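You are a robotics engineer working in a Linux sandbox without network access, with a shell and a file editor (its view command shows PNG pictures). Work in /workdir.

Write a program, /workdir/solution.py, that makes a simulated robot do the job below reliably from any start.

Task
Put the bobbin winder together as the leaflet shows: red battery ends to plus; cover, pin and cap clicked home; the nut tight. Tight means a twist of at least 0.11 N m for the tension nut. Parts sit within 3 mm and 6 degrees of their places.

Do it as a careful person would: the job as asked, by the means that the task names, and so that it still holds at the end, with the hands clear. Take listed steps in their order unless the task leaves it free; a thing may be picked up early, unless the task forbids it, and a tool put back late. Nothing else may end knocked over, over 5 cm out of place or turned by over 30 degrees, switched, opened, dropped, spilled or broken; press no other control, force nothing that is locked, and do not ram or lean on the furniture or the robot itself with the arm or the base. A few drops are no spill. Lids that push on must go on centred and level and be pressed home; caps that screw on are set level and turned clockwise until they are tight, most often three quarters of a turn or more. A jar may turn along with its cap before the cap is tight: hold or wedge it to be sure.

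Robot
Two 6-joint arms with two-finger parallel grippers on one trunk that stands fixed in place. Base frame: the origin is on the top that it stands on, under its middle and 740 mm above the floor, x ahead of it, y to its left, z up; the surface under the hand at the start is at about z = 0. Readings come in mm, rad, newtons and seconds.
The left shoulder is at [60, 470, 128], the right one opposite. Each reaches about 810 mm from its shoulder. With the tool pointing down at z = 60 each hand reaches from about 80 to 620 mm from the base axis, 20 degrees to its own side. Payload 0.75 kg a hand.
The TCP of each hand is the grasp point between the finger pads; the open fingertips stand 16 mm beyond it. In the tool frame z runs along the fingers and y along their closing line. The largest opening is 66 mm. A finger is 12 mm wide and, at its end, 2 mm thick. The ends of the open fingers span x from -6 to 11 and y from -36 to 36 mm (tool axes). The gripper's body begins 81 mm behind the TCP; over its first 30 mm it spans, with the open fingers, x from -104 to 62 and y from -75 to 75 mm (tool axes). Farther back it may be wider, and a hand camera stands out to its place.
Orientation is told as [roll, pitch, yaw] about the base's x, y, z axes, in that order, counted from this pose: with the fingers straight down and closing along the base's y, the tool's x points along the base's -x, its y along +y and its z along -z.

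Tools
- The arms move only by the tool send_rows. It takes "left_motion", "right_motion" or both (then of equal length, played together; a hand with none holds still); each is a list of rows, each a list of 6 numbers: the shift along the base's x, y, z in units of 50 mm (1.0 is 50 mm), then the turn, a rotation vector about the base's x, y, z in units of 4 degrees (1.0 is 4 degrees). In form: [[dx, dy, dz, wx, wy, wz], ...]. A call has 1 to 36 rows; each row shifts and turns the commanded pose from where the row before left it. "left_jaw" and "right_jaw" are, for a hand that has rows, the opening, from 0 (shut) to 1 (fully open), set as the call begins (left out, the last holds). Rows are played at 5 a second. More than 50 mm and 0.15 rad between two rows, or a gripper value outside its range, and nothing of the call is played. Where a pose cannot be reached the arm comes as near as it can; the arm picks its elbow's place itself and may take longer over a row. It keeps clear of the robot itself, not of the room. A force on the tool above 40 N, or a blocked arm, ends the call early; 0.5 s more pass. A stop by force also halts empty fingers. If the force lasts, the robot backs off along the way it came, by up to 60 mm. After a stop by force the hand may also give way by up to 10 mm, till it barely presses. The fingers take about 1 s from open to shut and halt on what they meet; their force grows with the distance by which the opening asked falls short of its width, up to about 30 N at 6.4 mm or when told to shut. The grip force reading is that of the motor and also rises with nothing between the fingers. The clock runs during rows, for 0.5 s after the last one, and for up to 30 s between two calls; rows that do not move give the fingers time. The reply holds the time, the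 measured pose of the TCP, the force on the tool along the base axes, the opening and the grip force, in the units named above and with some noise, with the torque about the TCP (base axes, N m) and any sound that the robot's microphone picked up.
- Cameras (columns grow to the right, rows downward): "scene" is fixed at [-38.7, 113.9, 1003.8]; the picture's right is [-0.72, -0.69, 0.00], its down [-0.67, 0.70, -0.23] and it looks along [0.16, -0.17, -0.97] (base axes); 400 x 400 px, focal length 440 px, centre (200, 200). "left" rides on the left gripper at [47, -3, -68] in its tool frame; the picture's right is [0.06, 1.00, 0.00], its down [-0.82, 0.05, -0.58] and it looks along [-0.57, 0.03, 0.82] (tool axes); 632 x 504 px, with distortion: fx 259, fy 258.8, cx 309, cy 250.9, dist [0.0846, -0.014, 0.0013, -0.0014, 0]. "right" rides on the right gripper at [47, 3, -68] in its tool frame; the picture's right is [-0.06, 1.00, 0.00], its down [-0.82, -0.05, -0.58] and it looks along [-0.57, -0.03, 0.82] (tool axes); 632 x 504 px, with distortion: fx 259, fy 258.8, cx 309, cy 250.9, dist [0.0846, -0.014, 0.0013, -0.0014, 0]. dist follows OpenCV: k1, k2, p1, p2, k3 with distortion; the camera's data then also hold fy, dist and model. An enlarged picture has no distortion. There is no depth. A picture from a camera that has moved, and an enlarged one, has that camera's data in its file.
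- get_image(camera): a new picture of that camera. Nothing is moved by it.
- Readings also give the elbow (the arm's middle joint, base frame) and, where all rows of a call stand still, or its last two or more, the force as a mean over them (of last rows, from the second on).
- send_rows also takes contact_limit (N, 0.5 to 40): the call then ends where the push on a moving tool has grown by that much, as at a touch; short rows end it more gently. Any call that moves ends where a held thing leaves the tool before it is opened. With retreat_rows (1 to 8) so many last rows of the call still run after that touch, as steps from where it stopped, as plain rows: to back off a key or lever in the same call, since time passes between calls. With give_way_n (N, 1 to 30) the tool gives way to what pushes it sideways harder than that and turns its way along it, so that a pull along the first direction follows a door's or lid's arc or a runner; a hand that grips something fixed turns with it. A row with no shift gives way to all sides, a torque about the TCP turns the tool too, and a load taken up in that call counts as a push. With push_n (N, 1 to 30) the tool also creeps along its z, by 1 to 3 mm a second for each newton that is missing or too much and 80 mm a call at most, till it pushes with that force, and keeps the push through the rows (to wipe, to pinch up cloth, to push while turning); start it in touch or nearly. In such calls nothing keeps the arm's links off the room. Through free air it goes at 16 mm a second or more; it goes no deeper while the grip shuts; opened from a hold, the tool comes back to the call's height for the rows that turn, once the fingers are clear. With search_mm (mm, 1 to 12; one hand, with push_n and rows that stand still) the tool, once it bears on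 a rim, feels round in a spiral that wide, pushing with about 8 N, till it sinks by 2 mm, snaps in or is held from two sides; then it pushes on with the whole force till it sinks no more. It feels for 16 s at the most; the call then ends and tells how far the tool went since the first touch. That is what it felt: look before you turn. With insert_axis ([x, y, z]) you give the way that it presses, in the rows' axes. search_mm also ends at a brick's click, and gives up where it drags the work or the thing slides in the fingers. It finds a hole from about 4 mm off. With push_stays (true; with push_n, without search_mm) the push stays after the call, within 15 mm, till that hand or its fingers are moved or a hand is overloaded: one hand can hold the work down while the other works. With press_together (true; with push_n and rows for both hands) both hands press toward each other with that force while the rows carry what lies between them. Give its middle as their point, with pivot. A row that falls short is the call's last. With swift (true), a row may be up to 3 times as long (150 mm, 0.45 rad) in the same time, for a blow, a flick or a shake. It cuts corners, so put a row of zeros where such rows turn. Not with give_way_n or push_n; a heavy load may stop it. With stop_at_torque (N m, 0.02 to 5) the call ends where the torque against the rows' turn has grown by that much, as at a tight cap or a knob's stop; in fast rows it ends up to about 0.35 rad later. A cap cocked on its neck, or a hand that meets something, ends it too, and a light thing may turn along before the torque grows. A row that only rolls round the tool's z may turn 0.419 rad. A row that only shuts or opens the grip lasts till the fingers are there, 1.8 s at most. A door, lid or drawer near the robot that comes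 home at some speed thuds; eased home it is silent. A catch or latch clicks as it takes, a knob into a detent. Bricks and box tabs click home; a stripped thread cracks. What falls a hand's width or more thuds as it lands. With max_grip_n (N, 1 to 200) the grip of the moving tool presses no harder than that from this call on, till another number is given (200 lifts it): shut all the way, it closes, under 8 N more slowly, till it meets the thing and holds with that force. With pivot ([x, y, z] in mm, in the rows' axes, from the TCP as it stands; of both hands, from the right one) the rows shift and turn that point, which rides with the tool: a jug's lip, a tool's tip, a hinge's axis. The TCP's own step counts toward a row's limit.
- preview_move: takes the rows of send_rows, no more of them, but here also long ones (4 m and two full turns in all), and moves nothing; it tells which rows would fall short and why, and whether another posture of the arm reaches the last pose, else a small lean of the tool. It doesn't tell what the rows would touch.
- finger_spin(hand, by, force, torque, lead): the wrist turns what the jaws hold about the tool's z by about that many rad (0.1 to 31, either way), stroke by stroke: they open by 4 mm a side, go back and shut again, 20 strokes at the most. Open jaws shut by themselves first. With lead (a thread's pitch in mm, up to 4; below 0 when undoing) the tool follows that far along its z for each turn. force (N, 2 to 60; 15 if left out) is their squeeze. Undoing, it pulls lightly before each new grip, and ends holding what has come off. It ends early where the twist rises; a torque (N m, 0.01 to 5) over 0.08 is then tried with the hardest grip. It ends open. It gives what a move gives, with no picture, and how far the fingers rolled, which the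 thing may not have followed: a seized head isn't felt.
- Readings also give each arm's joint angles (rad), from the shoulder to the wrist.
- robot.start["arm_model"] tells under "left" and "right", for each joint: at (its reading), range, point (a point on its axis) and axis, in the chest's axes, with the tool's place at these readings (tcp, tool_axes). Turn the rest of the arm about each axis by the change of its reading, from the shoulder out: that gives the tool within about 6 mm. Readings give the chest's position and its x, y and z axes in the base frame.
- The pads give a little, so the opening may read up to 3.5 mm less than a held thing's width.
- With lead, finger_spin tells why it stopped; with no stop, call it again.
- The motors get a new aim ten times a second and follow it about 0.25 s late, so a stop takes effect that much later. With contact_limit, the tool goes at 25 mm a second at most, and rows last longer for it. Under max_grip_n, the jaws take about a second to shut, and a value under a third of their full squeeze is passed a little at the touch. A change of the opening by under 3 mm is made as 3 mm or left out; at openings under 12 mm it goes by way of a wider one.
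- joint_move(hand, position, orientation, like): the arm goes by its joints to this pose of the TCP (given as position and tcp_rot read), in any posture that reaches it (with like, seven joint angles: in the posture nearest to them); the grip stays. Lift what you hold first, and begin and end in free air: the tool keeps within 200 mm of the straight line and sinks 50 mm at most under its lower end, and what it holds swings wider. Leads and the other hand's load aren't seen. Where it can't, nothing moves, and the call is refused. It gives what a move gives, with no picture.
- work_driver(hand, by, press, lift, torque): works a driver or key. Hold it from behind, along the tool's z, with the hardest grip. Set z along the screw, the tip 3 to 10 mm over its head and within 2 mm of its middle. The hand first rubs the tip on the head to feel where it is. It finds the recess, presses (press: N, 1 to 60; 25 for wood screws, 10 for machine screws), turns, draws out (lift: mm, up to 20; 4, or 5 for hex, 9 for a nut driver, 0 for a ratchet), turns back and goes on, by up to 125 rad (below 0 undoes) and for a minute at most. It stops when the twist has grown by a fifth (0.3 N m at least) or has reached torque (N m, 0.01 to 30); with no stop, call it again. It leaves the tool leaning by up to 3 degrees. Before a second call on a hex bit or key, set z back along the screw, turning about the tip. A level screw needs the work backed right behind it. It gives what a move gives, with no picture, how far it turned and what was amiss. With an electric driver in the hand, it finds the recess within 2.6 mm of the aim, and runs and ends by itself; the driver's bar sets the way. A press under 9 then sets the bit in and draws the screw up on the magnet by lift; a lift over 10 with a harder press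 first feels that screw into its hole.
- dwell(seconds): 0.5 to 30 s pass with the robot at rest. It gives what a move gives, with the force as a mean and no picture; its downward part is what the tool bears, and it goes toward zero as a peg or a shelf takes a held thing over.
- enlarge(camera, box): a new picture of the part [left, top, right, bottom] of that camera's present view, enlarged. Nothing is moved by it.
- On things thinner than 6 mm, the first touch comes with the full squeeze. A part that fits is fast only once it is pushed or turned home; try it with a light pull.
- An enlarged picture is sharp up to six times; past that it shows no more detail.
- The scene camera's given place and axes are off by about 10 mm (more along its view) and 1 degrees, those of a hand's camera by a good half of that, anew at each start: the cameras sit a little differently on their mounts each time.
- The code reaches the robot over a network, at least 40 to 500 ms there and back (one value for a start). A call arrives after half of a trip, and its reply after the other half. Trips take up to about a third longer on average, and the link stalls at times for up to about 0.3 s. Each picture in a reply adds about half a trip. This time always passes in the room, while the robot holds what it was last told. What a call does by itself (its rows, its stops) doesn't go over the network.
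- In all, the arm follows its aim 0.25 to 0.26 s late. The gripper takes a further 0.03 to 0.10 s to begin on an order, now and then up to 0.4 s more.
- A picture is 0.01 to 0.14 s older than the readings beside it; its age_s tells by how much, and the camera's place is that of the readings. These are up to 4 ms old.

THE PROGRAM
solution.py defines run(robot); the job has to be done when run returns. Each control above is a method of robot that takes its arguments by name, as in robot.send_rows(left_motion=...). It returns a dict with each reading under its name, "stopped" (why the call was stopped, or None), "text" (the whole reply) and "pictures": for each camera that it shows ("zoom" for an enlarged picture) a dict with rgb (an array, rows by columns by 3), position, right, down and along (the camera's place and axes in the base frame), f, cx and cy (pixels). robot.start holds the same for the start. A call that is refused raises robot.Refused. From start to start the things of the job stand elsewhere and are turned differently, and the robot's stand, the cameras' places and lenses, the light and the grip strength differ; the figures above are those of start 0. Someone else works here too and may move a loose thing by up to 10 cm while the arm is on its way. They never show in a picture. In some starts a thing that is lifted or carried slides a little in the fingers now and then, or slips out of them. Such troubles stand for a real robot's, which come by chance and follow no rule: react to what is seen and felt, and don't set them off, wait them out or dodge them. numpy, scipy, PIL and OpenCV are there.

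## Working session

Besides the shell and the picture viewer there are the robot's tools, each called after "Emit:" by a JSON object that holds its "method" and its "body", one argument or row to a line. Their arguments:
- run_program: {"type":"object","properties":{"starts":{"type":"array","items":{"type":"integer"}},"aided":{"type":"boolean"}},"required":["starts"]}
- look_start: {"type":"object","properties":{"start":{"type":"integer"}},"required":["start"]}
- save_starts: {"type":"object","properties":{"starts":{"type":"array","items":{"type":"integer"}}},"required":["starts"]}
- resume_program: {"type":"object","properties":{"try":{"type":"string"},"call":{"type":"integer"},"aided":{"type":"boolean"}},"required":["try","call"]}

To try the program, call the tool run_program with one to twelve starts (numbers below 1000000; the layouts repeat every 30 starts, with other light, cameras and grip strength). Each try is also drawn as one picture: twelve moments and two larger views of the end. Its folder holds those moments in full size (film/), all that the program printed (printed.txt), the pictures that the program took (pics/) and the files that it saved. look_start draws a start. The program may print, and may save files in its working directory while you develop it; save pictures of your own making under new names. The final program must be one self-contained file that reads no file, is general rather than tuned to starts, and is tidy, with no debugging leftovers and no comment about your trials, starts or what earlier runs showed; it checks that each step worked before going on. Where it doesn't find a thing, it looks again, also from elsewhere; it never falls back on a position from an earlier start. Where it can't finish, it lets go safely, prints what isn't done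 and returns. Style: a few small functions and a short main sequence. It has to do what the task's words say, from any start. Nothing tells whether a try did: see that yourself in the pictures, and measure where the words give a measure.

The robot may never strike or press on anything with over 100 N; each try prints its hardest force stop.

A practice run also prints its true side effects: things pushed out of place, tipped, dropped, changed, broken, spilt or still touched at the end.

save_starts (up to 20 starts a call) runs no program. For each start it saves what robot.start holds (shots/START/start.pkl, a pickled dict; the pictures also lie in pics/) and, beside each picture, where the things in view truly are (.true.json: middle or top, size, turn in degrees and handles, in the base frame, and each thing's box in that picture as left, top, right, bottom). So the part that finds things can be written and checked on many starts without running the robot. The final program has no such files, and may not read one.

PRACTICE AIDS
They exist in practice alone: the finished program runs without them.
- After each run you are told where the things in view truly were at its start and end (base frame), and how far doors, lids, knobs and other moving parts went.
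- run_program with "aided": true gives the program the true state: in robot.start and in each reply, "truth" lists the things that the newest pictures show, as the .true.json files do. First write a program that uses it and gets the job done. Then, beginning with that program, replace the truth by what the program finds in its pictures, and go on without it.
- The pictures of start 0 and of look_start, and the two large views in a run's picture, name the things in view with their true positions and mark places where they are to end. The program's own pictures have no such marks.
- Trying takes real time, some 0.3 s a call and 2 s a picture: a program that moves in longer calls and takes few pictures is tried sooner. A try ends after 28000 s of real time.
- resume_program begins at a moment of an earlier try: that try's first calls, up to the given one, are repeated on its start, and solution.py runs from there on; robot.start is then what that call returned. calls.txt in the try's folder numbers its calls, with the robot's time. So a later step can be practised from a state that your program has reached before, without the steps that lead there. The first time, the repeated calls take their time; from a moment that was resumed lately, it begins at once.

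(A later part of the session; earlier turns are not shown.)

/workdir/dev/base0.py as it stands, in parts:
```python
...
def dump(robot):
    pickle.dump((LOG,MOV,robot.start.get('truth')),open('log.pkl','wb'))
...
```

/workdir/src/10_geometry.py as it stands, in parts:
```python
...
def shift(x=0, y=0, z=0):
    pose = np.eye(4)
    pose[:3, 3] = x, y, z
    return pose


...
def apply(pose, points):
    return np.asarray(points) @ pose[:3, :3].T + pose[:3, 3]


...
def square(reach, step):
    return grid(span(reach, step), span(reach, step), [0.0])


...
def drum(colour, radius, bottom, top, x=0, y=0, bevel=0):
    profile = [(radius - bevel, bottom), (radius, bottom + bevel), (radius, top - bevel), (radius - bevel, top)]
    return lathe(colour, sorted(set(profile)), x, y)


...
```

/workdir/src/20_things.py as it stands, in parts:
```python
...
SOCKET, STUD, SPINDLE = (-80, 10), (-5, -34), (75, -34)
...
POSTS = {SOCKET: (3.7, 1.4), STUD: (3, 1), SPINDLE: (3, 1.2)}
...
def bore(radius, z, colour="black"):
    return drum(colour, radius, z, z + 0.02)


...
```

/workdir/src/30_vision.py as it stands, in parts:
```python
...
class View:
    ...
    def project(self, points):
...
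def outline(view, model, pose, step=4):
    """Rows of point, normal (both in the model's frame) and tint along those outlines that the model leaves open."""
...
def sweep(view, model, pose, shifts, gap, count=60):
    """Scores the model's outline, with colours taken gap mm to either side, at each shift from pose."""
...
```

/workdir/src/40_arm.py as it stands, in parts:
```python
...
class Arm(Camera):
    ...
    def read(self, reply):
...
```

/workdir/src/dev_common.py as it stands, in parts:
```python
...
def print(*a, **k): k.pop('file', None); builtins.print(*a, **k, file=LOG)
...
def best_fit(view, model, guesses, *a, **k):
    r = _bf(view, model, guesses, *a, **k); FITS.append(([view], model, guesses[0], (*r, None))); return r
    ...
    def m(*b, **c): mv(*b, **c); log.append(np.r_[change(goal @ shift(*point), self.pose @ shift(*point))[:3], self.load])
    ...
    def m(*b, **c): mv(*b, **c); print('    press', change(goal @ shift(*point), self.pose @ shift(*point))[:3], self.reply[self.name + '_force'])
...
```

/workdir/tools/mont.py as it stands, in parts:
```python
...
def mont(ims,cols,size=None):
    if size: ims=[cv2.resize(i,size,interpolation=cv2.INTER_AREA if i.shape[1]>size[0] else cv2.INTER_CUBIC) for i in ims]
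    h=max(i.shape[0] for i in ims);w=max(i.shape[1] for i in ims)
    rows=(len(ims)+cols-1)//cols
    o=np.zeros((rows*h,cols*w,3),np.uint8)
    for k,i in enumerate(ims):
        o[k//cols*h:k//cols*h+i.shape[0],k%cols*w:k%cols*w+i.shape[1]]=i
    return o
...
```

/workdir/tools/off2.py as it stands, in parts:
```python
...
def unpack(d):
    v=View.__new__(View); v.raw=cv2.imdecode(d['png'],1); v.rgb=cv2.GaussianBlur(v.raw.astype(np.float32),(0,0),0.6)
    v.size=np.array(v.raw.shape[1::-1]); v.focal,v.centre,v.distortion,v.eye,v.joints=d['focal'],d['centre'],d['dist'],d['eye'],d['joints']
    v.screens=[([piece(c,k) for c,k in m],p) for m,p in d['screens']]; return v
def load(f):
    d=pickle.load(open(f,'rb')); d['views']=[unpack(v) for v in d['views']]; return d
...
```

```bash
cd /workdir && cat src/80_handle.py; cat src/dev_common.py src/dev_full.py src/dev_t2.py; cat tools/build.sh
```

```text
# ---------------------------------------------------------------- taking and setting down

SAFE_HEIGHT, TIGHT = 205, 0.11
# Where to try next, along the tool's x and y, when a part lands on the rim of its seat.
PROBES = 1.3 * np.array([(0, 0), (-1, 0), (1, 0), (0, -1), (0, 1), (-2, 0), (2, 0), (-1, -1), (1, 1), (1, -1), (-1, 1)])


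def gripped(arm):
    return -4.5 < arm.width - arm.held.width_in(inv(arm.grip)) < 2.5


def let_go(arm, rise):
    thing, arm.held = arm.held, None
    thing.pose = arm.pose @ arm.grip
    arm.rest(5, max(thing.width_in(inv(arm.grip)), arm.width) + ROOM)
    arm.rise(rise)


def take(bench, thing, plan):
    """Picks the thing up as planned."""
    cost, arm, approach, opening, hold, fitting = plan
    if cost == np.inf:
        raise Setback(f"no grip on the {thing.name}")
    park(bench, bench.left if arm is bench.right else bench.right)
    clear = thing.height - thing.bite + thing.depth + 3
    travel(bench, arm, shift(z=clear + 14) @ thing.pose @ approach, min(OPEN, opening + 16))
    noted = thing.pose
    if not measure(bench, arm, thing):
        raise bench.lose(thing, "is not where it was")
    if norm((thing.pose - noted)[:2, 3]) > 10:
        raise Setback(f"the {thing.name} has moved")
    goal = thing.pose @ approach
    arm.move(shift(z=clear + 9) @ goal, opening=opening)
    arm.settle(shift(z=clear + 9) @ goal, (0, 0, TIP_Z), 1.2)
    on_floor = apply(goal, [(0, 0, TIP_Z)])[0, 2] < bench.floor(goal[None, :3, 3])[0] + 1.5
    arm.lower(goal, (0, 0, TIP_Z), (clear + 1, 2, 0, -1.5, -3, -4.5)[:6 if on_floor else 3], clear, 3.5)
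    arm.rest(6, 0, max_grip_n=thing.squeeze)
    miss = change(arm.pose, goal)[:3] @ arm.pose[:3, :3]
    arm.held, arm.grip, arm.tries = thing, shift(miss[0], 0, miss[2]) @ inv(hold), 2 * fitting
    if not gripped(arm):
        let_go(arm, clear + 15)
        raise bench.lose(thing, "was not caught")
    arm.rise(70 if thing.name == "pin" else 30)


def carry(bench, arm, places, rise):
    """Brings the held part to rise above the best of places and measures it in the hand; returns that place."""
    cost, place = best_likeness(bench, arm, arm.held, inv(arm.grip), places, rise)
    if cost == np.inf:
        raise Setback(f"the {arm.held.name} cannot be brought there as it is held")
    hovers = [shift(z=rise + extra) @ place @ inv(arm.grip) for extra in (25, 12, 0)]
    travel(bench, arm, next(pose for pose in hovers if arm.solve(pose, 0.5) is not None))
    if not (gripped(arm) and measure_held(bench, arm)) and arm.tries:
        raise Setback(f"the {arm.held.name} sits badly in the hand")
    return place


def insert(arm, place, lead, high, low=-7):
    """Lowers the held part past the rim, lead above place, till it stops less than high above place, or reaches low."""
    tip, tool = arm.grip[:3, 3], place @ inv(arm.grip)
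    stops = np.r_[lead + np.array([4, 0.5, -0.8, -2, -3.3, -5]), np.arange(lead - 8, 12, -7), 10, 7, 4, 1.5, -1, -3, -5, -7]
    stops = np.r_[stops[stops > low], low]
    for probe in 0.7 * PROBES[:, ::-1] if arm.held.name == "cover" else PROBES:
        goal = shift(*apply(turn(z=yaw_of(tool)), (*probe, 0))) @ tool
        arm.move(shift(z=lead + 11) @ goal, 4)
        arm.settle(shift(z=lead + 11) @ goal, tip)
        borne = arm.lower(goal, tip, stops, lead + 3, np.where((stops > lead - 9) & (arm.held.name != "pin"), 3.8, 7))
        if change(goal, arm.pose)[2] < high:
            return borne or low > 0
        arm.rise(lead + 8 - change(goal, arm.pose)[2])
    return False


def set_down(bench, arm):
    """Sets the held part down where the left arm can take it well."""
    thing = arm.held
    places = cheapest((cost + best_likeness(bench, arm, thing, inv(arm.grip), places, 30)[0], places)
                      for cost, places in relay_places(bench, thing))
    if not places:
        raise Setback(f"no room to set the {thing.name} down")
    place = carry(bench, arm, places, 15)
    arm.move(shift(z=20) @ place @ inv(arm.grip))
    arm.lower(place @ inv(arm.grip), arm.grip[:3, 3], (12, 4, *np.arange(1, -8, -1.5)), 3, 4)
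    let_go(arm, thing.height + 20)
    thing.pose = levelled(thing.pose, place[2, 3])


def stand_in_spool(bench, arm):
    """The pin would hardly stand by itself, so it is put down in the spool."""
    pin, spool = arm.held, bench.things["spool"]
    require([spool])
    place = inv(spool.pose) @ carry(bench, arm, likenesses(pin, spool.pose), 72)
    arm.move(shift(z=72) @ spool.pose @ place @ inv(arm.grip))
    if not measure(bench, arm, spool, 10):
        raise bench.lose(spool, "is not where it was")
    if not insert(arm, spool.pose @ place, spool.height, 20, 2):
        raise Setback("the pin does not go into the spool")
    let_go(arm, 40)
    pin.pose = spool.pose


def take_for_relay(bench, thing):
    """Picks the thing up to bring it nearer, or else a part that keeps the fingers from it."""
    spool = bench.things["spool"]
    if thing.name == "pin" and any(plan_grip(bench, arm, thing, None, 0).cost < np.inf for arm in bench.arms):
        require([spool])
        plan = min((plan_grip(bench, arm, thing, likenesses(thing, spool.pose), 72) for arm in bench.arms), key=lambda p: p.cost)
        ready = max(plan_fit(bench, spool).cost, plan.cost) < 6 + 2 * bench.variety
        return take(bench, thing, plan) if ready else take_for_relay(bench, spool)
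    if plan := plan_relay(bench, thing):
        return take(bench, thing, plan)
    loose = [part for part in bench.loose() if part.pose is not None and part.name not in (thing.name, "pin")]
    for other in sorted(loose, key=lambda part: distance(apply(part.pose, part.cloud), thing.pose[:3, 3]).min())[:3]:
        pose, other.pose = other.pose, None
        helps, other.pose = plan_relay(bench, thing), pose
        if helps and (plan := plan_relay(bench, other)):
            return take(bench, other, plan)
    raise bench.lose(thing, "cannot be gripped where it seems to be")


# ---------------------------------------------------------------- fitting

def tighten(arm):
    """Turns the held nut on in small steps till it is well past tight or the fingers slip; tells if it is tight."""
    torques = []
    while len(torques) < 40 and not (len(torques) > 5 and np.mean(torques[-6:]) > TIGHT + 0.08):
        arm.roll(arm.aim[5] + 0.035)
        torques.append(arm.torque)
    return np.mean(torques[-6 if len(torques) < 40 else -16:]) > TIGHT + 0.03


def screw(arm):
    """Runs the held nut down stroke by stroke and tightens it."""
    def regrip(angle):
        arm.send([arm.aim] * 4, arm.held.width + 7)
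        arm.roll(angle)
        arm.send([arm.aim] * 5, 0, max_grip_n=200)

    for _ in range(14):
        if not arm.roll(2.9, stop_at_torque=0.08):
            arm.rest()
            regrip(min(arm.aim[5], 1))
            if tighten(arm):
                return
        regrip(-2.9)
    raise Setback("the nut does not get tight")


def press_on_top(arm, part, place):
    """Presses the part with the shut fingertips, as near to its middle as the arm reaches."""
    tips = PAD_X, 0, TIP_Z
    along = apply(inv(place) @ arm.pose, tips)[0]
    goals = [shift(*apply(place, (share * along, 0, part.height)) - apply(arm.pose, tips)) @ arm.pose for share in (0, 0.5, 1)]
    goal = next((goal for goal in goals if arm.solve(goal, 0.5) is not None), goals[-1])
    arm.move(shift(z=14) @ goal, opening=0)
    arm.settle(shift(z=14) @ goal, tips)
    arm.lower(goal, tips, (9, 6, 3, 0, -3), 8)
    arm.press(goal, tips, 32)
    arm.rise(25)


def click_home(arm, place):
    """Presses the held part till it clicks; where the fingers slide on it, their tips press on its top."""
    part = arm.held
    arm.rest(5, 0, max_grip_n=200)
    arm.press(place @ inv(arm.grip), arm.grip[:3, 3], 28)
    if not arm.heard and part.name != "cap":
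        let_go(arm, part.height - part.bite + part.depth + 20)
        press_on_top(arm, part, place)
    if not arm.heard:
        raise Setback(f"the {part.name} did not click")


def take_aim(bench, arm, seat):
    """Measures where the held part has to go; over a post the hand first steps aside to let the camera see its top."""
    (point, lead, _), body = SEATS[arm.held.name], bench.body
    hover, threaded = shift(z=lead + 16) @ body.pose @ seat @ inv(arm.grip), point[2] > DECK
    aside = shift(*apply(turn(z=yaw_of(hover)), (-8 - arm.held.corners[:, 0].max(), 0, 0))) @ hover
    roomy = threaded and arm.solve(aside, 0.5) is not None and bench.clearance(arm, aside, bench.cloud()) > 5
    arm.move(aside if roomy else hover)
    measure_body(bench, arm, point)
    return shift(*measure_post(bench, arm, point[:2], point[2] + lead) if threaded else ()) @ body.pose @ seat


def check_seat(bench, arm, part):
    """Looks whether the part is in its seat; the body may have slid while the part was fastened."""
    if part.name == "nut" or not measure(bench, arm, part, 4, 0.2):
        measure_body(bench, arm, part.seat[:3, 3])
        if not measure(bench, arm, part, 4, 0.2):
            part.seat = None
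            raise bench.lose(part, "is not in its seat")


def fit_part(bench, arm):
    """Brings the held part to its seat, lowers it there and fastens it."""
    part = arm.held
    _, lead, high = SEATS[part.name]
    try:
        seat = inv(bench.body.pose) @ carry(bench, arm, seats(bench, part), lead + 15)
    finally:
        arm.tries -= 1
    place, arm.heard = take_aim(bench, arm, seat), ""
    # The fingertips reach below the second disc, and must stop short of the first.
    low = max(1, 1.5 - apply(inv(arm.grip), (0, 0, TIP_Z))[2]) if part.name == "second disc" else -7
    if not insert(arm, place, lead, high, low):
        raise Setback(f"the {part.name} does not go into its seat")
    try:
        if part.name in ("cover", "pin", "cap"):
            click_home(arm, place)
        if part.name == "nut":
            screw(arm)
        part.seat = seat
    finally:
        if arm.held:
            let_go(arm, lead + 25)
    part.pose = place
    check_seat(bench, arm, part)


def drag_body(bench, arm):
    """Pulls the body by its stud toward the middle of the arm's reach."""
    body, cloud = bench.body, bench.cloud(bench.body, *[part for part in bench.parts if part.seat is not None])
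    home = np.arctan2(*np.subtract((220, 300), apply(body.pose, (*STUD, 0))[1::-1]))
    ways = [turn(z=home + a)[:3, 0] for a in (0, 0.4, -0.4, 0.8, -0.8)]
    way = max(ways, key=lambda way: min(20, body.model[0].gap(apply(inv(shift(*40 * way) @ body.pose), cloud)).min()))
    bite = (*STUD, max([46] + [p.seat[2, 3] + p.height for p in bench.parts if p.seat is not None and SEATS[p.name][0][:2] == STUD]) + 4)
    grips = [turn(z=home) @ turn(y=lean * DEG) @ turn(z=side * np.pi / 2) @ DOWN @ shift(-PAD_X, 0, -TIP_Z)
             for lean in (0, 8, 16, 24, -12) for side in (-1, 1)]
    cost, best = best_pose(bench, arm, [shift(*apply(body.pose, bite)) @ grip for grip in grips], bench.cloud(body), 30, 60)
    if cost == np.inf:
        raise Setback("the body is out of reach")
    travel(bench, arm, shift(*apply(body.pose, (*STUD, 105))) @ grips[best], 30)
    measure_body(bench, arm, (*STUD, DECK))
    goal = shift(*apply(body.pose, bite)) @ grips[best]
    arm.move(shift(z=95 - bite[2]) @ goal)
    arm.lower(goal, (0, 0, TIP_Z), (87 - bite[2], 5, 0), 86 - bite[2])
    arm.rest(5, 0, max_grip_n=200)
    try:
        bench.variety += 1
        bench.put(body, None)
        arm.move(shift(*45 * way) @ arm.pose, 2.5)
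    finally:
        arm.rest(2)
        arm.rest(5, 30)
        arm.rise(SAFE_HEIGHT - arm.pose[2, 3])


# ================================================================ dev only
import pickle, time, sys, traceback, collections, builtins
np.set_printoptions(precision=2, suppress=True, linewidth=200)
SHOT = [0]; NOW = [0]; CALLS = [0]
LOG = open('log.txt', 'w', buffering=1)
def print(*a, **k): k.pop('file', None); builtins.print(*a, **k, file=LOG)
say = builtins.print
def N(v): return '(' + ','.join(f'{x:.1f}'.replace('-0.0', '0').replace('.0', '') for x in v) + ')'
def pack(v): return dict(png=cv2.imencode('.png', v.raw)[1], focal=v.focal, centre=v.centre, dist=v.distortion, eye=v.eye, joints=getattr(v, 'joints', None), screens=[([(p.colour, p.corners) for p in m], pose) for m, pose in v.screens])
def overlay(view, items, label=''):
    im = np.ascontiguousarray(view.raw[..., ::-1]).copy()
    im = (255 * (im / 255.) ** .8).astype(np.uint8)
    for model, pose, col in items:
        rows = outline(view, model, pose, 5)
        P = apply(pose, rows[:, :3]); ok = view.shows(P)
        for u in view.project(P[ok]): cv2.circle(im, tuple(np.round(u * 8).astype(int)), 5, col, -1, cv2.LINE_AA, 3)
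    cv2.putText(im, label, (5, 18), 0, .55, (0, 255, 255), 1, cv2.LINE_AA)
    return im
_vi = View.__init__
def vi(self, picture): _vi(self, picture); self.raw = np.asarray(picture['rgb'])
View.__init__ = vi
FITS = []
_fit = fit
def fit(views, model, guess, doubt, *a, **k):
    r = _fit(views, model, guess, doubt, *a, **k); FITS.append((views, model, guess, r)); return r
_bf = best_fit
def best_fit(view, model, guesses, *a, **k):
    r = _bf(view, model, guesses, *a, **k); FITS.append(([view], model, guesses[0], (*r, None))); return r
def traced(name):
    f = globals()[name]
    def g(*a, **k):
        before = [x.pose for x in a if isinstance(x, Thing)] or [a[0].body.pose if isinstance(a[0], Bench) else None]; FITS.clear(); t = time.process_time()
        cam = [x for x in a if isinstance(x, Camera)]; cam = cam[0] if cam else a[0].scene; held = cam.held
        try: return f(*a, **k)
        finally: log_fit(a, before, cam, held)
    def log_fit(a, before, cam, held):
        if FITS:
            views, model, guess, (pose, q, H) = FITS[-1]
            th = [x for x in a if isinstance(x, Thing)]
            th = th[0].name if th else held.name if name == 'measure_held' else ''
            if name in ('measure', 'measure_body'): guess = before[0]
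            SHOT[0] += 1; d = change(np.eye(4), inv(guess) @ pose); d[3:] /= DEG
            print(f'  [{SHOT[0]:03d}] {name} {cam.name[0]} {th} q={q:.2f} s={share_shown(views[-1], model, pose):.1f} at {N(pose[:3, 3])} tilt {np.degrees(np.arccos(min(1, pose[2, 2]))):.1f} d={N(d)}')
            pickle.dump(dict(kind=name, thing=th, arm=cam.name, views=[pack(v) for v in views], guess=guess, pose=pose, q=q, tool=getattr(cam, 'pose', None), before=before, marks=[(t.name, t.pose) for t in a[0].things.values()] if isinstance(a[0], Bench) else None), open(f'f{SHOT[0]:03d}.pkl', 'wb'))
            cv2.imwrite(f'f{SHOT[0]:03d}.jpg', overlay(views[-1], [(model, pose, (255, 0, 255))], f'{SHOT[0]} {name} {th} {q:.2f}'))
    globals()[name] = g
for n in ('calibrate_camera', 'calibrate_scene', 'sight', 'measure', 'measure_held', 'measure_body', 'measure_post'): traced(n)
_snap = snap; TILE = [0]
def snap(bench, camera, thing, around=None):
    v = _snap(bench, camera, thing, around)
    if thing is None:
        TILE[0] += 1; pickle.dump(dict(view=pack(v), around=around, cam=camera.name, marks=[(t.name, t.pose) for t in bench.things.values()]), open(f't{TILE[0]:03d}.pkl', 'wb'))
    return v
def noted(name, show=lambda a, r: ''):
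    f = globals()[name]
    def g(*a, **k):
        r = f(*a, **k); print(f'{name}', *[x.name for x in a if isinstance(x, (Thing, Camera))], show(a, r), f't={NOW[0]:.0f} cpu={time.process_time():.0f} call={CALLS[0]}'); return r
    globals()[name] = g
def where(ths): return [(t.name, None if t.pose is None else t.pose[:3, 3].round().tolist()) for t in ths]
noted('search_large', lambda a, r: where(a[2])); noted('search_small', lambda a, r: where(a[2])); noted('calibrate_arms', lambda a, r: (r, round(calibrate_joints(a[0]), 1) if a[0].sightings else 0))
noted('set_down'); noted('drag_body'); noted('install'); noted('survey')
_take = take
def take(bench, thing, plan):
    if plan.approach is not None: print('take', 'fit' if plan.fitting else 'relay', plan.arm.name, thing.name, round(plan.cost, 1), 'lean', round(np.degrees(np.arccos(min(1, -(thing.pose @ plan.approach)[2, 2])))), f't={NOW[0]:.0f} cpu={time.process_time():.0f}')
    return _take(bench, thing, plan)
_read = Arm.read
def read(self, reply):
    _read(self, reply); NOW[0] = reply['time_s']
    extra = [l for l in reply.get('text', '').split('\n') if not l.startswith(('left', 'right', 'chest', 'time_s', 'stops so far')) or 'short' in l]
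    if extra and reply is not self.robot.start: print('    !', self.name[0], round(reply['time_s']), CALLS[0], extra)
Arm.read = read
NAMES = {'body': 'winder body', 'tray': 'tray', 'leaflet': 'leaflet', 'cover': 'cover', 'spool': 'thread', 'cap': 'cap', 'spring': 'spring', 'nut': 'nut', 'rest': 'rest', 'pin': 'pin', 'bobbin': 'large bobbin'}
def truth_of(robot, name, k=0):
    t = [t for t in robot.start.get('truth', []) if name in t['name']]
    return t[k] if len(t) > k else None
def compare(bench, robot):
    o = []
    for n, tn in NAMES.items():
        t, th = truth_of(robot, tn), bench.things[n]
        if th.pose is None: o.append(f'{n} LOST')
        elif t:
            d = apply(th.pose, (0, 0, th.height / 2)) - t['centre'] - (*(bench.tray.pose[:2, 3] - truth_of(robot, 'tray')['centre'][:2]), 0)
            if norm(d) > 9: o.append(f'{n} {d.round()}')
    return o
def state(bench):
    return dict(things={n: (t.pose, t.seat) for n, t in bench.things.items()}, eye=bench.scene.plain.eye, extra={k: v for k, v in vars(bench).items() if isinstance(v, (np.ndarray, int, float))},
                arms=[(a.errors, a.mount, a.told_mount, a.aim, a.joints, a.held and a.held.name, a.grip, a.tries) for a in (bench.left, bench.right)])
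def checkpoint(bench): pickle.dump(state(bench), open(f's{CALLS[0]:04d}.pkl', 'wb'))
def restore(bench, path):
    s = pickle.load(open(path, 'rb')); bench.scene.plain.eye = s['eye']; vars(bench).update(s['extra'])
    for n, (p, seat) in s['things'].items(): bench.things[n].pose, bench.things[n].seat = p, seat
    for a, v in zip((bench.left, bench.right), s['arms']):
        a.errors, a.mount, a.told_mount, a.aim, a.joints, h, a.grip, a.tries = v; a.held = h and bench.things[h]
def saving(name):
    f = globals()[name]
    def g(bench, *a, **k): checkpoint(bench); print(f'-- {name}', *[x.name for x in a if isinstance(x, Thing)], 'call', CALLS[0], f't={NOW[0]:.0f}'); return f(bench, *a, **k)
    globals()[name] = g
for n in ('advance',): saving(n)
_lower = Arm.lower
def lower(self, goal, point, *a, **k):
    log = []; mv = self.send
    def m(*b, **c): mv(*b, **c); log.append(np.r_[change(goal @ shift(*point), self.pose @ shift(*point))[:3], self.load])
    self.send = m
    try: r = _lower(self, goal, point, *a, **k)
    finally:
        del self.send
        print('    lower', self.name[0], ' '.join(f'({l[0]:.1f},{l[1]:.1f},{l[2]:.1f}|{l[3]:.0f})' for l in log))
    return r
Arm.lower = lower
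_press = Arm.press
def press(self, goal, point, *a, **k):
    mv = self.send
    def m(*b, **c): mv(*b, **c); print('    press', change(goal @ shift(*point), self.pose @ shift(*point))[:3], self.reply[self.name + '_force'])
    self.send = m
    try: return _press(self, goal, point, *a, **k)
    finally: del self.send
Arm.press = press
_roll = Arm.roll
def roll(self, angle, *a, **k):
    r = _roll(self, angle, *a, **k); print(f'    roll {self.joints[5]:.2f} z={(self.pose @ self.grip)[2, 3]:.1f} tq={self.torque:.2f} w={self.width}', r); return r
Arm.roll = roll
_gr = gripped
def gripped(arm):
    print('    width', arm.width, arm.held.width, arm.reply[arm.name + '_grip_force']); return _gr(arm)
_Si = Setback.__init__
SAID = []
def si(self, *a):
    _Si(self, *a); print('SETBACK', *a)
    if a not in SAID[-2:] and 'was stopped' not in a[0]: say(f'{NOW[0]:.0f}s c{CALLS[0]}', *a)
    SAID.append(a)
Setback.__init__ = si
LIMIT = [5400]; SPENT = collections.Counter(); COUNT = collections.Counter()
class Timed:
    def __init__(self, robot): self._r = robot; self.t0 = time.time()
    def __getattr__(self, n):
        f = getattr(self._r, n)
        if n in ('start', 'Refused'): return f
        def g(**k):
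            t = time.time(); CALLS[0] += 1
            if t - self.t0 > LIMIT[0]: raise TimeoutError
            try: return f(**k)
            finally: SPENT[n] += time.time() - t; COUNT[n] += 1
        return g
    def report(self): print('  real', round(time.time() - self.t0), 'cpu', round(time.process_time()), 'sim', NOW[0], {k: (COUNT[k], round(v)) for k, v in SPENT.items()})

_run = run
def run(robot):
    robot = Timed(robot)
    try: _run(robot)
    except Exception as e:
        print(traceback.format_exc()); say('failed', repr(e))
    robot.report()

KEYS = {(186, 194): 0, (270, 117): 1, (256, 173): 2, (157, 205): 3, (224, 136): 4, (305, 211): 5, (227, 104): 6, (145, 189): 7, (190, 206): 8, (160, 220): 9, (253, 167): 10, (219, 117): 11, (236, 201): 12, (184, 179): 13, (115, 215): 14, (143, 203): 15, (208, 194): 16, (267, 165): 17, (231, 109): 18, (192, 147): 19, (217, 148): 20, (179, 196): 21, (186, 193): 22, (208, 211): 23, (165, 171): 24, (189, 139): 25, (236, 162): 26, (154, 189): 27, (266, 176): 28, (162, 147): 29}
def run(robot):
    robot = Timed(robot); bench = Bench(robot); names = list(SEATS)
    c = truth_of(robot, 'winder body')['centre'][:2]; key = KEYS[min(KEYS, key=lambda k: norm(np.subtract(k, c)))]
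    todo = {14: names[:3], 21: names[:3], 17: names[3:7], 2: names[3:7]}.get(key, names[7:])
    try:
        survey(bench)
        for name in todo:
            install(bench, bench.things[name]); robot.report()
        back_off(bench); park_both(bench)
    except Exception as e:
        print(traceback.format_exc()); say('failed', repr(e))
#!/bin/bash
# build.sh [dev tail]: joins src/[0-9]*.py (and the dev files) into solution.py
cd /workdir
if [ -n "$1" ]; then cat src/[0-9]*.py src/dev_common.py src/dev_$1.py > solution.py; else cat src/[0-9]*.py > solution.py; fi
python -m py_compile solution.py && wc -l solution.py
```

```bash
cd /workdir && cat /tmp/h15.py; echo ------; cat tools/off2.py; echo ------; cat /tmp/h3.py; echo -----; ls runs | tail -40; df -h /workdir | tail -1; cat src/dev_t3.py src/dev_t4.py
```

```text
exec(open('/workdir/tools/off2.py').read())
R=[]
for f in sorted(glob.glob('/workdir/runs/029_start*/f*.pkl')+glob.glob('/workdir/runs/030_start*/f*.pkl')):
    d=pickle.load(open(f,'rb'))
    if d['kind']!='measure_post': continue
    v=unpack(d['views'][-1]); top=d['guess']; pin=top[2,3]>100; r,bev=POSTS[SOCKET] if pin else POSTS[STUD] if top[2,3]>70 else POSTS[SPINDLE]
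    model=[bore(r,-bev,'metal'),bore(r-bev,0,'metal')]
    gs=[top,*candidates(v,model,[top],square(8 if pin else 3,0.5),2)]
    sc=sweep(v,model,top,square(8 if pin else 3,0.4),0.3); S=square(8 if pin else 3,0.4); gs=[top]
    for _ in range(5):
        b=sc.argmax(); gs.append(shift(*S[b])@top); sc[norm(S-S[b],axis=1)<1.2]=-1
    p,q=best_fit(v,model,gs,(1,1,.1,.01,.01,.001),(4,3,2),0.015)
    R.append((q,d['q'],f[-11:-4],(p-top)[:2,3],(d['pose']-top)[:2,3],v,model,p,pin,share_shown(v,model,p)))
print(len(R),'q',np.percentile([r[0] for r in R],[0,5,25,50]),'old',np.percentile([r[1] for r in R],[0,5,25,50]),'shown',np.percentile([r[9] for r in R],[0,5,25,50]))
print('pin off',np.sort([norm(r[3]) for r in R if r[8]]).round(1)); print('post off',np.sort([norm(r[3]) for r in R if not r[8]]).round(1)[-12:])
ims=[]
for q,q0,n,o,o0,v,model,p,pin,sh in sorted(R,key=lambda r:r[0]-(norm(r[3]-r[4])>0.7))[:21]:
    c=v.project(p[:3,3]); h=40; k=200/(2*h)
    im=cv2.resize(cv2.getRectSubPix(np.ascontiguousarray((255*(v.raw[...,::-1]/255.)**.8).astype(np.uint8)),(2*h,2*h),(float(c[0]),float(c[1]))),(200,200),interpolation=cv2.INTER_CUBIC)
    for u in v.project(apply(p,outline(v,model,p,4)[:,:3])): cv2.circle(im,tuple(np.round(((u-c+h)*k-.5)*8).astype(int)),8,(255,0,255),-1,cv2.LINE_AA,3)
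    cv2.putText(im,n+' %.2f'%q,(5,18),0,.5,(0,255,255),2); cv2.putText(im,'%.1f,%.1f|%.1f,%.1f'%(*o,*o0),(5,190),0,.5,(0,255,255),2); ims.append(im)
cv2.imwrite('/tmp/m.png',mont(ims,7))
------
"""offline helpers: loads the core source and saved fits"""
import glob,pickle,sys,numpy as np,cv2
src=''.join(open(f).read() for f in sorted(glob.glob('/workdir/src/[0-9]*.py')))
exec(src,globals())
np.set_printoptions(precision=2,suppress=True,linewidth=200)
TH=make_things(); _P={}
def piece(c,k):
    key=(c,k.tobytes())
    if key not in _P: _P[key]=Piece(c,k)
    return _P[key]
def unpack(d):
    v=View.__new__(View); v.raw=cv2.imdecode(d['png'],1); v.rgb=cv2.GaussianBlur(v.raw.astype(np.float32),(0,0),0.6)
    v.size=np.array(v.raw.shape[1::-1]); v.focal,v.centre,v.distortion,v.eye,v.joints=d['focal'],d['centre'],d['dist'],d['eye'],d['joints']
    v.screens=[([piece(c,k) for c,k in m],p) for m,p in d['screens']]; return v
def load(f):
    d=pickle.load(open(f,'rb')); d['views']=[unpack(v) for v in d['views']]; return d
def overlay(view,items,label='',hide=True):
    im=np.ascontiguousarray(view.raw[...,::-1]).copy(); im=(255*(im/255.)**.8).astype(np.uint8)
    for model,pose,col in items:
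        rows=outline(view,model,pose,5); P=apply(pose,rows[:,:3]); ok=view.shows(P) if hide else view.inside(view.project(P))
        for u in view.project(P[ok]): cv2.circle(im,tuple(np.round(u*8).astype(int)),6,col,-1,cv2.LINE_AA,3)
    cv2.putText(im,label,(5,18),0,.55,(0,255,255),1,cv2.LINE_AA); return im
sys.path.insert(0,'/workdir/tools'); from mont import mont
------
exec(open('/workdir/tools/off2.py').read())
ims=[]
for x in sys.argv[1:]:
    d=load(f'/workdir/runs/{x}.pkl'); v=d['views'][-1]; th=TH[d['thing'] or 'body']; g=inv(d['tool'])@d['pose']
    print(x,d['thing'],round(d['q'],2),apply(g,(0,0,th.bite)),'guess',apply(inv(d['tool'])@d['guess'],(0,0,th.bite)),'scale',v.scale(d['pose'][:3,3]).round(1))
    U=v.project(apply(d['pose'],th.corners)); c=(U.min(0)+U.max(0))/2; h=int(np.ptp(U,axis=0).max()*.65)+5; k=350/(2*h)
    im=cv2.resize(cv2.getRectSubPix(np.ascontiguousarray((255*(v.raw[...,::-1]/255.)**.8).astype(np.uint8)),(2*h,2*h),(float(c[0]),float(c[1]))),(350,350),interpolation=cv2.INTER_CUBIC)
    rows=outline(v,th.model,d['pose'],4); P=apply(d['pose'],rows[:,:3])
    for u in v.project(P[v.shows(P)]): cv2.circle(im,tuple(np.round(((u-c+h)*k-.5)*8).astype(int)),6,(255,0,255),-1,cv2.LINE_AA,3)
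    cv2.putText(im,x[-7:],(5,18),0,.55,(0,255,255),1); ims.append(im)
cv2.imwrite('/tmp/m.png',mont(ims,4))
-----
026_start6
026_start7
027_start10
027_start12
027_start14
027_start17
027_start19
027_start2
027_start21
027_start3
027_start5
027_start7
028_start30
028_start31
028_start32
028_start33
028_start34
028_start35
028_start36
028_start37
028_start38
028_start39
028_start40
028_start41
029_start42
029_start43
029_start44
029_start45
030_start46
030_start47
030_start48
030_start49
030_start50
030_start51
030_start52
030_start53
030_start54
030_start55
030_start56
030_start57
/dev/vda        252G  8.3G   73G  11% /
def run(robot):
    robot = Timed(robot); bench = Bench(robot); arm = bench.left; park(bench, bench.right); D = []
    for r, head, yaw in (270, -50, -1), (340, -65, .5), (420, -55, -2), (500, -60, -1):
        P = shift(60, 470, 190) @ turn(z=head * DEG) @ shift(r) @ turn(z=yaw - head * DEG) @ DOWN
        travel(bench, arm, shift(z=40) @ P)
        for step in 1, 2.5, 1, 2.5:
            arm.move(shift(z=40) @ P); arm.move(shift(z=24) @ P); t = arm.reply['time_s']; arm.settle(shift(z=24) @ P, (0, 0, 16)); t = arm.reply['time_s'] - t
            R = turn(z=head * DEG)[:3, :3]; err = lambda q: change(arm.true_pose(q) @ shift(z=16), arm.pose @ shift(z=16))[:3] @ R
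            out = [err(arm.solve(shift(z=24) @ P))]
            path = arm.line(shift(z=24) @ P, shift(z=-10) @ P, step); aims = arm.leading(path); n = len(path) // 3
            for a in range(3):
                arm.send(aims[a * n:a * n + n]); out.append(err(path[a * n + n - 1])); D.append((r, step, path[a * n + n - 1], path[-1] - path[0], aims[a * n + n - 1], arm.joints, arm.load))
            print(r, step, round(t), *out, ((arm.joints - path[3 * n - 1]) * 1000).round(1), arm.load)
    pickle.dump(D, open('data.pkl', 'wb')); robot.report(); print(arm.reply['time_s'])
def run(robot):
    robot = Timed(robot); bench = Bench(robot); arm = bench.left; park(bench, bench.right); D = []
    def show(tag):
        print(tag, ((arm.aim - arm.joints) * 1000).round(1), change(arm.links(arm.joints)[2], arm.links(arm.aim)[2])[:3] @ R, np.array(arm.reply['left_force']) @ R, np.array(arm.reply['left_wrist_torque']) @ R)
    for r, head, yaw in (500, -60, -1), (330, -55, -2):
        P = shift(60, 470, 190) @ turn(z=head * DEG) @ shift(r) @ turn(z=yaw - head * DEG) @ DOWN; R = turn(z=head * DEG)[:3, :3]
        travel(bench, arm, shift(z=40) @ P); arm.anchor(); show('anchor')
        def cycle(tag):
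            for s in 1, -1:
                q = arm.solve(P); d = s * np.array([1, 1, 1, 1, 1, 1.]) * .04
                arm.send([q - d] * 2); arm.send(list(np.linspace(q - d, q, 9))); show(f'{r} {tag} {s}')
        cycle('fresh')
        rng = np.random.default_rng(0)
        for k in range(25):
            q = arm.solve(P); arm.send([q + rng.normal(0, .008, 6)] * 3)
        cycle('after 25')
        arm.anchor(); cycle('anchored')
    robot.report()
```

```bash
cd /workdir && cat > /tmp/h16.py <<'E'
exec(open('/workdir/tools/off2.py').read())
R=[]
def peaks(v,model,top,S,n,gap,apart):
    sc=sweep(v,model,top,S,gap); gs=[]
    for _ in range(n):
        b=sc.argmax(); gs.append(shift(*S[b])@top); sc[norm(S-S[b],axis=1)<apart]=-1
    return gs
for f in sorted(glob.glob('/workdir/runs/029_start*/f*.pkl')+glob.glob('/workdir/runs/030_start*/f*.pkl')):
    d=pickle.load(open(f,'rb'))
    if d['kind']!='measure_post': continue
    v=unpack(d['views'][-1]); top=d['guess']; pin=top[2,3]>100; r,bev=POSTS[SOCKET] if pin else POSTS[STUD] if top[2,3]>70 else POSTS[SPINDLE]
    two=[bore(r,-bev,'metal'),bore(r-bev,0,'metal')]
    three=two+[drum('metal',r,-8,-bev-.05)]
    out=[]
    for model,reach,n in (two,8 if pin else 3,5),(three,6 if pin else 3,8),(two,5.2 if pin else 3,10):
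        p,q=best_fit(v,model,[top]+peaks(v,model,top,square(reach,0.4),n,0.3,1.2),(1,1,.1,.01,.01,.001),(4,3,2),0.015)
        out.append((p,q))
    R.append((f[-11:-4],top,d['pose'],d['q'],out,v,two,pin))
pickle.dump([(r[0],r[1],r[2],r[3],r[4],r[7]) for r in R],open('/tmp/posts.pkl','wb'))
for k in range(3): print(k,np.percentile([r[4][k][1] for r in R],[0,5,25,50]))
ims=[]
for n,top,p0,q0,out,v,model,pin in R:
    P=np.array([p0[:2,3]]+[p[:2,3] for p,q in out])-top[:2,3]
    if np.ptp(P[1:],axis=0).max()>0.5:
        print(n,pin,P.round(1).tolist(),round(q0,2),[round(q,2) for p,q in out])
        for p,q in out:
            c=v.project(top[:3,3]); h=50; k=200/(2*h)
            im=cv2.resize(cv2.getRectSubPix(np.ascontiguousarray((255*(v.raw[...,::-1]/255.)**.8).astype(np.uint8)),(2*h,2*h),(float(c[0]),float(c[1]))),(200,200),interpolation=cv2.INTER_CUBIC)
            for u in v.project(apply(p,outline(v,model,p,4)[:,:3])): cv2.circle(im,tuple(np.round(((u-c+h)*k-.5)*8).astype(int)),8,(255,0,255),-1,cv2.LINE_AA,3)
            cv2.putText(im,n+' %.2f'%q,(5,18),0,.5,(0,255,255),2); ims.append(im)
cv2.imwrite('/tmp/m.png',mont(ims,6))
E
time python /tmp/h16.py
```

```text
0 [0.43 0.56 0.67 0.8 ]
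1 [0.45 0.54 0.67 0.75]
2 [0.47 0.56 0.67 0.8 ]
42/f068 True [[-0.3, -1.2], [-0.3, -1.2], [-2.1, 0.9], [-0.3, -1.2]] 0.6 [np.float64(0.56), np.float64(0.56), np.float64(0.56)]
42/f073 True [[0.6, -1.3], [0.6, -1.3], [-0.3, -0.3], [0.6, -1.3]] 0.64 [np.float64(0.61), np.float64(0.57), np.float64(0.61)]
43/f065 True [[-1.2, -3.1], [-1.2, -3.1], [-1.6, 0.9], [-1.2, -3.1]] 0.61 [np.float64(0.53), np.float64(0.57), np.float64(0.53)]
45/f098 False [[-1.5, 1.0], [-0.9, 0.3], [-0.3, 0.7], [-0.9, 0.3]] 0.63 [np.float64(0.61), np.float64(0.66), np.float64(0.61)]
46/f074 True [[0.2, -0.8], [-0.8, -4.2], [0.5, -5.3], [-0.8, -4.2]] 0.3 [np.float64(0.52), np.float64(0.45), np.float64(0.52)]
49/f075 True [[-1.3, -1.9], [0.1, 2.6], [0.2, 2.4], [-1.3, -1.9]] 0.46 [np.float64(0.43), np.float64(0.5), np.float64(0.47)]
49/f080 False [[-0.2, 0.4], [-0.2, 0.3], [-0.4, 1.2], [-0.2, 0.3]] 0.65 [np.float64(0.54), np.float64(0.55), np.float64(0.54)]
52/f080 False [[0.1, 0.1], [0.1, 0.0], [0.2, 0.0], [-0.3, -0.1]] 0.66 [np.float64(0.57), np.float64(0.71), np.float64(0.6)]
55/f093 False [[0.3, 1.0], [0.3, 1.0], [1.8, 1.7], [0.3, 1.0]] 0.92 [np.float64(0.84), np.float64(0.71), np.float64(0.84)]
real	1m10.022s
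user	1m8.793s
sys	0m0.555s
```

View /tmp/m.png

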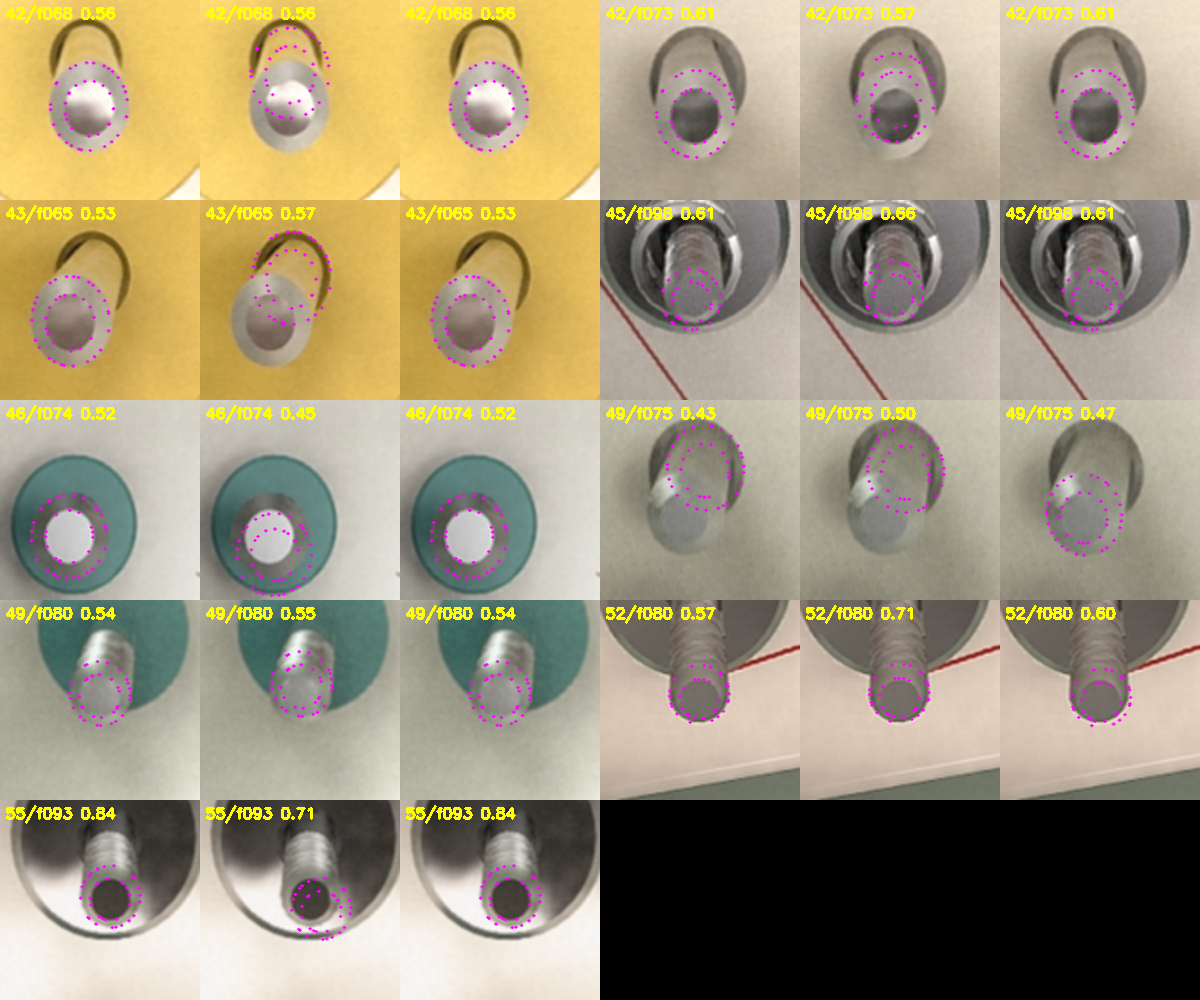

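```bash
cd /workdir && cat > /tmp/h17.py <<'E'
exec(open('/workdir/tools/off2.py').read())
R=pickle.load(open('/tmp/posts.pkl','rb')); ims=[]
for n,top,p0,q0,out,pin in R:
    p,q=out[2]
    if norm((p-p0)[:2,3])>0.6:
        f=glob.glob(f'/workdir/runs/0[23][90]_start{n}.pkl')[0]; v=load(f)['views'][-1]
        r,bev=POSTS[SOCKET] if pin else POSTS[STUD] if top[2,3]>70 else POSTS[SPINDLE]
        model=[bore(r,-bev,'metal'),bore(r-bev,0,'metal')]
        for p,q in ((p0,q0),out[2]):
            c=v.project(top[:3,3]); h=50; k=200/(2*h)
            im=cv2.resize(cv2.getRectSubPix(np.ascontiguousarray((255*(v.raw[...,::-1]/255.)**.8).astype(np.uint8)),(2*h,2*h),(float(c[0]),float(c[1]))),(200,200),interpolation=cv2.INTER_CUBIC)
            for u in v.project(apply(p,outline(v,model,p,4)[:,:3])): cv2.circle(im,tuple(np.round(((u-c+h)*k-.5)*8).astype(int)),8,(255,0,255),-1,cv2.LINE_AA,3)
            cv2.putText(im,n+' %.2f'%q,(5,18),0,.5,(0,255,255),2); ims.append(im)
cv2.imwrite('/tmp/m.png',mont(ims,6)); print(len(R))
E
time python /tmp/h17.py
```

```text
118
real	0m0.922s
user	0m0.837s
sys	0m0.147s
```

View /tmp/m.png

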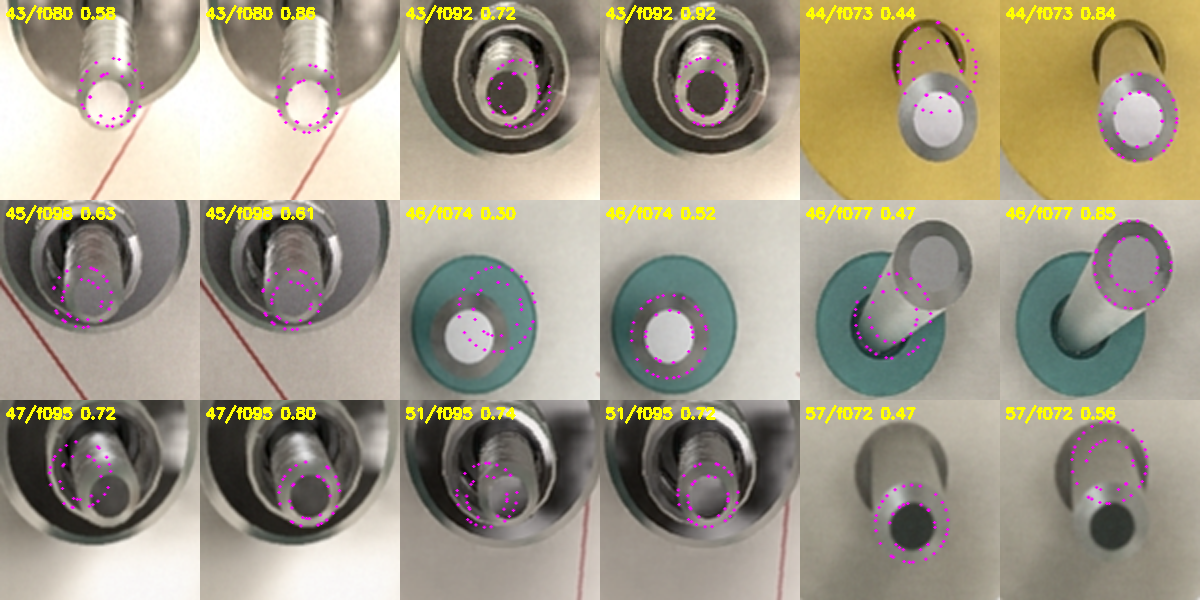

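```bash
cd /workdir && cat > /tmp/h18.py <<'E'
exec(open('/workdir/tools/off2.py').read())
R=pickle.load(open('/tmp/posts.pkl','rb')); ims=[]; Q=[]
def peaks(v,model,top,S,n,gap,apart):
    sc=sweep(v,model,top,S,gap); gs=[]
    for _ in range(n):
        b=sc.argmax(); gs.append(shift(*S[b])@top); sc[norm(S-S[b],axis=1)<apart]=-1
    return gs
for n,top,p0,q0,out,pin in R:
    f=glob.glob(f'/workdir/runs/0[23][90]_start{n}.pkl')[0]; v=load(f)['views'][-1]
    r,bev=POSTS[SOCKET] if pin else POSTS[STUD] if top[2,3]>70 else POSTS[SPINDLE]
    model=[bore(r,-bev,'metal'),*[bore(r-bev,0,'metal')]*2]
    p,q=best_fit(v,model,[top]+peaks(v,model,top,square(5.2 if pin else 2.4,0.4),8,0.28,1.2),(1,1,.1,.01,.01,.001),(4,3,2),0.015); Q.append(q)
    if norm((p-out[2][0])[:2,3])>0.35 or q<0.5:
        for p,q in (out[2],(p,q)):
            c=v.project(top[:3,3]); h=50; k=200/(2*h)
            im=cv2.resize(cv2.getRectSubPix(np.ascontiguousarray((255*(v.raw[...,::-1]/255.)**.8).astype(np.uint8)),(2*h,2*h),(float(c[0]),float(c[1]))),(200,200),interpolation=cv2.INTER_CUBIC)
            for u in v.project(apply(p,outline(v,model,p,4)[:,:3])): cv2.circle(im,tuple(np.round(((u-c+h)*k-.5)*8).astype(int)),8,(255,0,255),-1,cv2.LINE_AA,3)
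            cv2.putText(im,n+' %.2f'%q,(5,18),0,.5,(0,255,255),2); ims.append(im)
cv2.imwrite('/tmp/m.png',mont(ims,6)); print(np.percentile(Q,[0,5,25,50]))
E
time python /tmp/h18.py
```

```text
[0.4  0.59 0.73 0.83]
real	0m26.172s
user	0m25.933s
sys	0m0.146s
```

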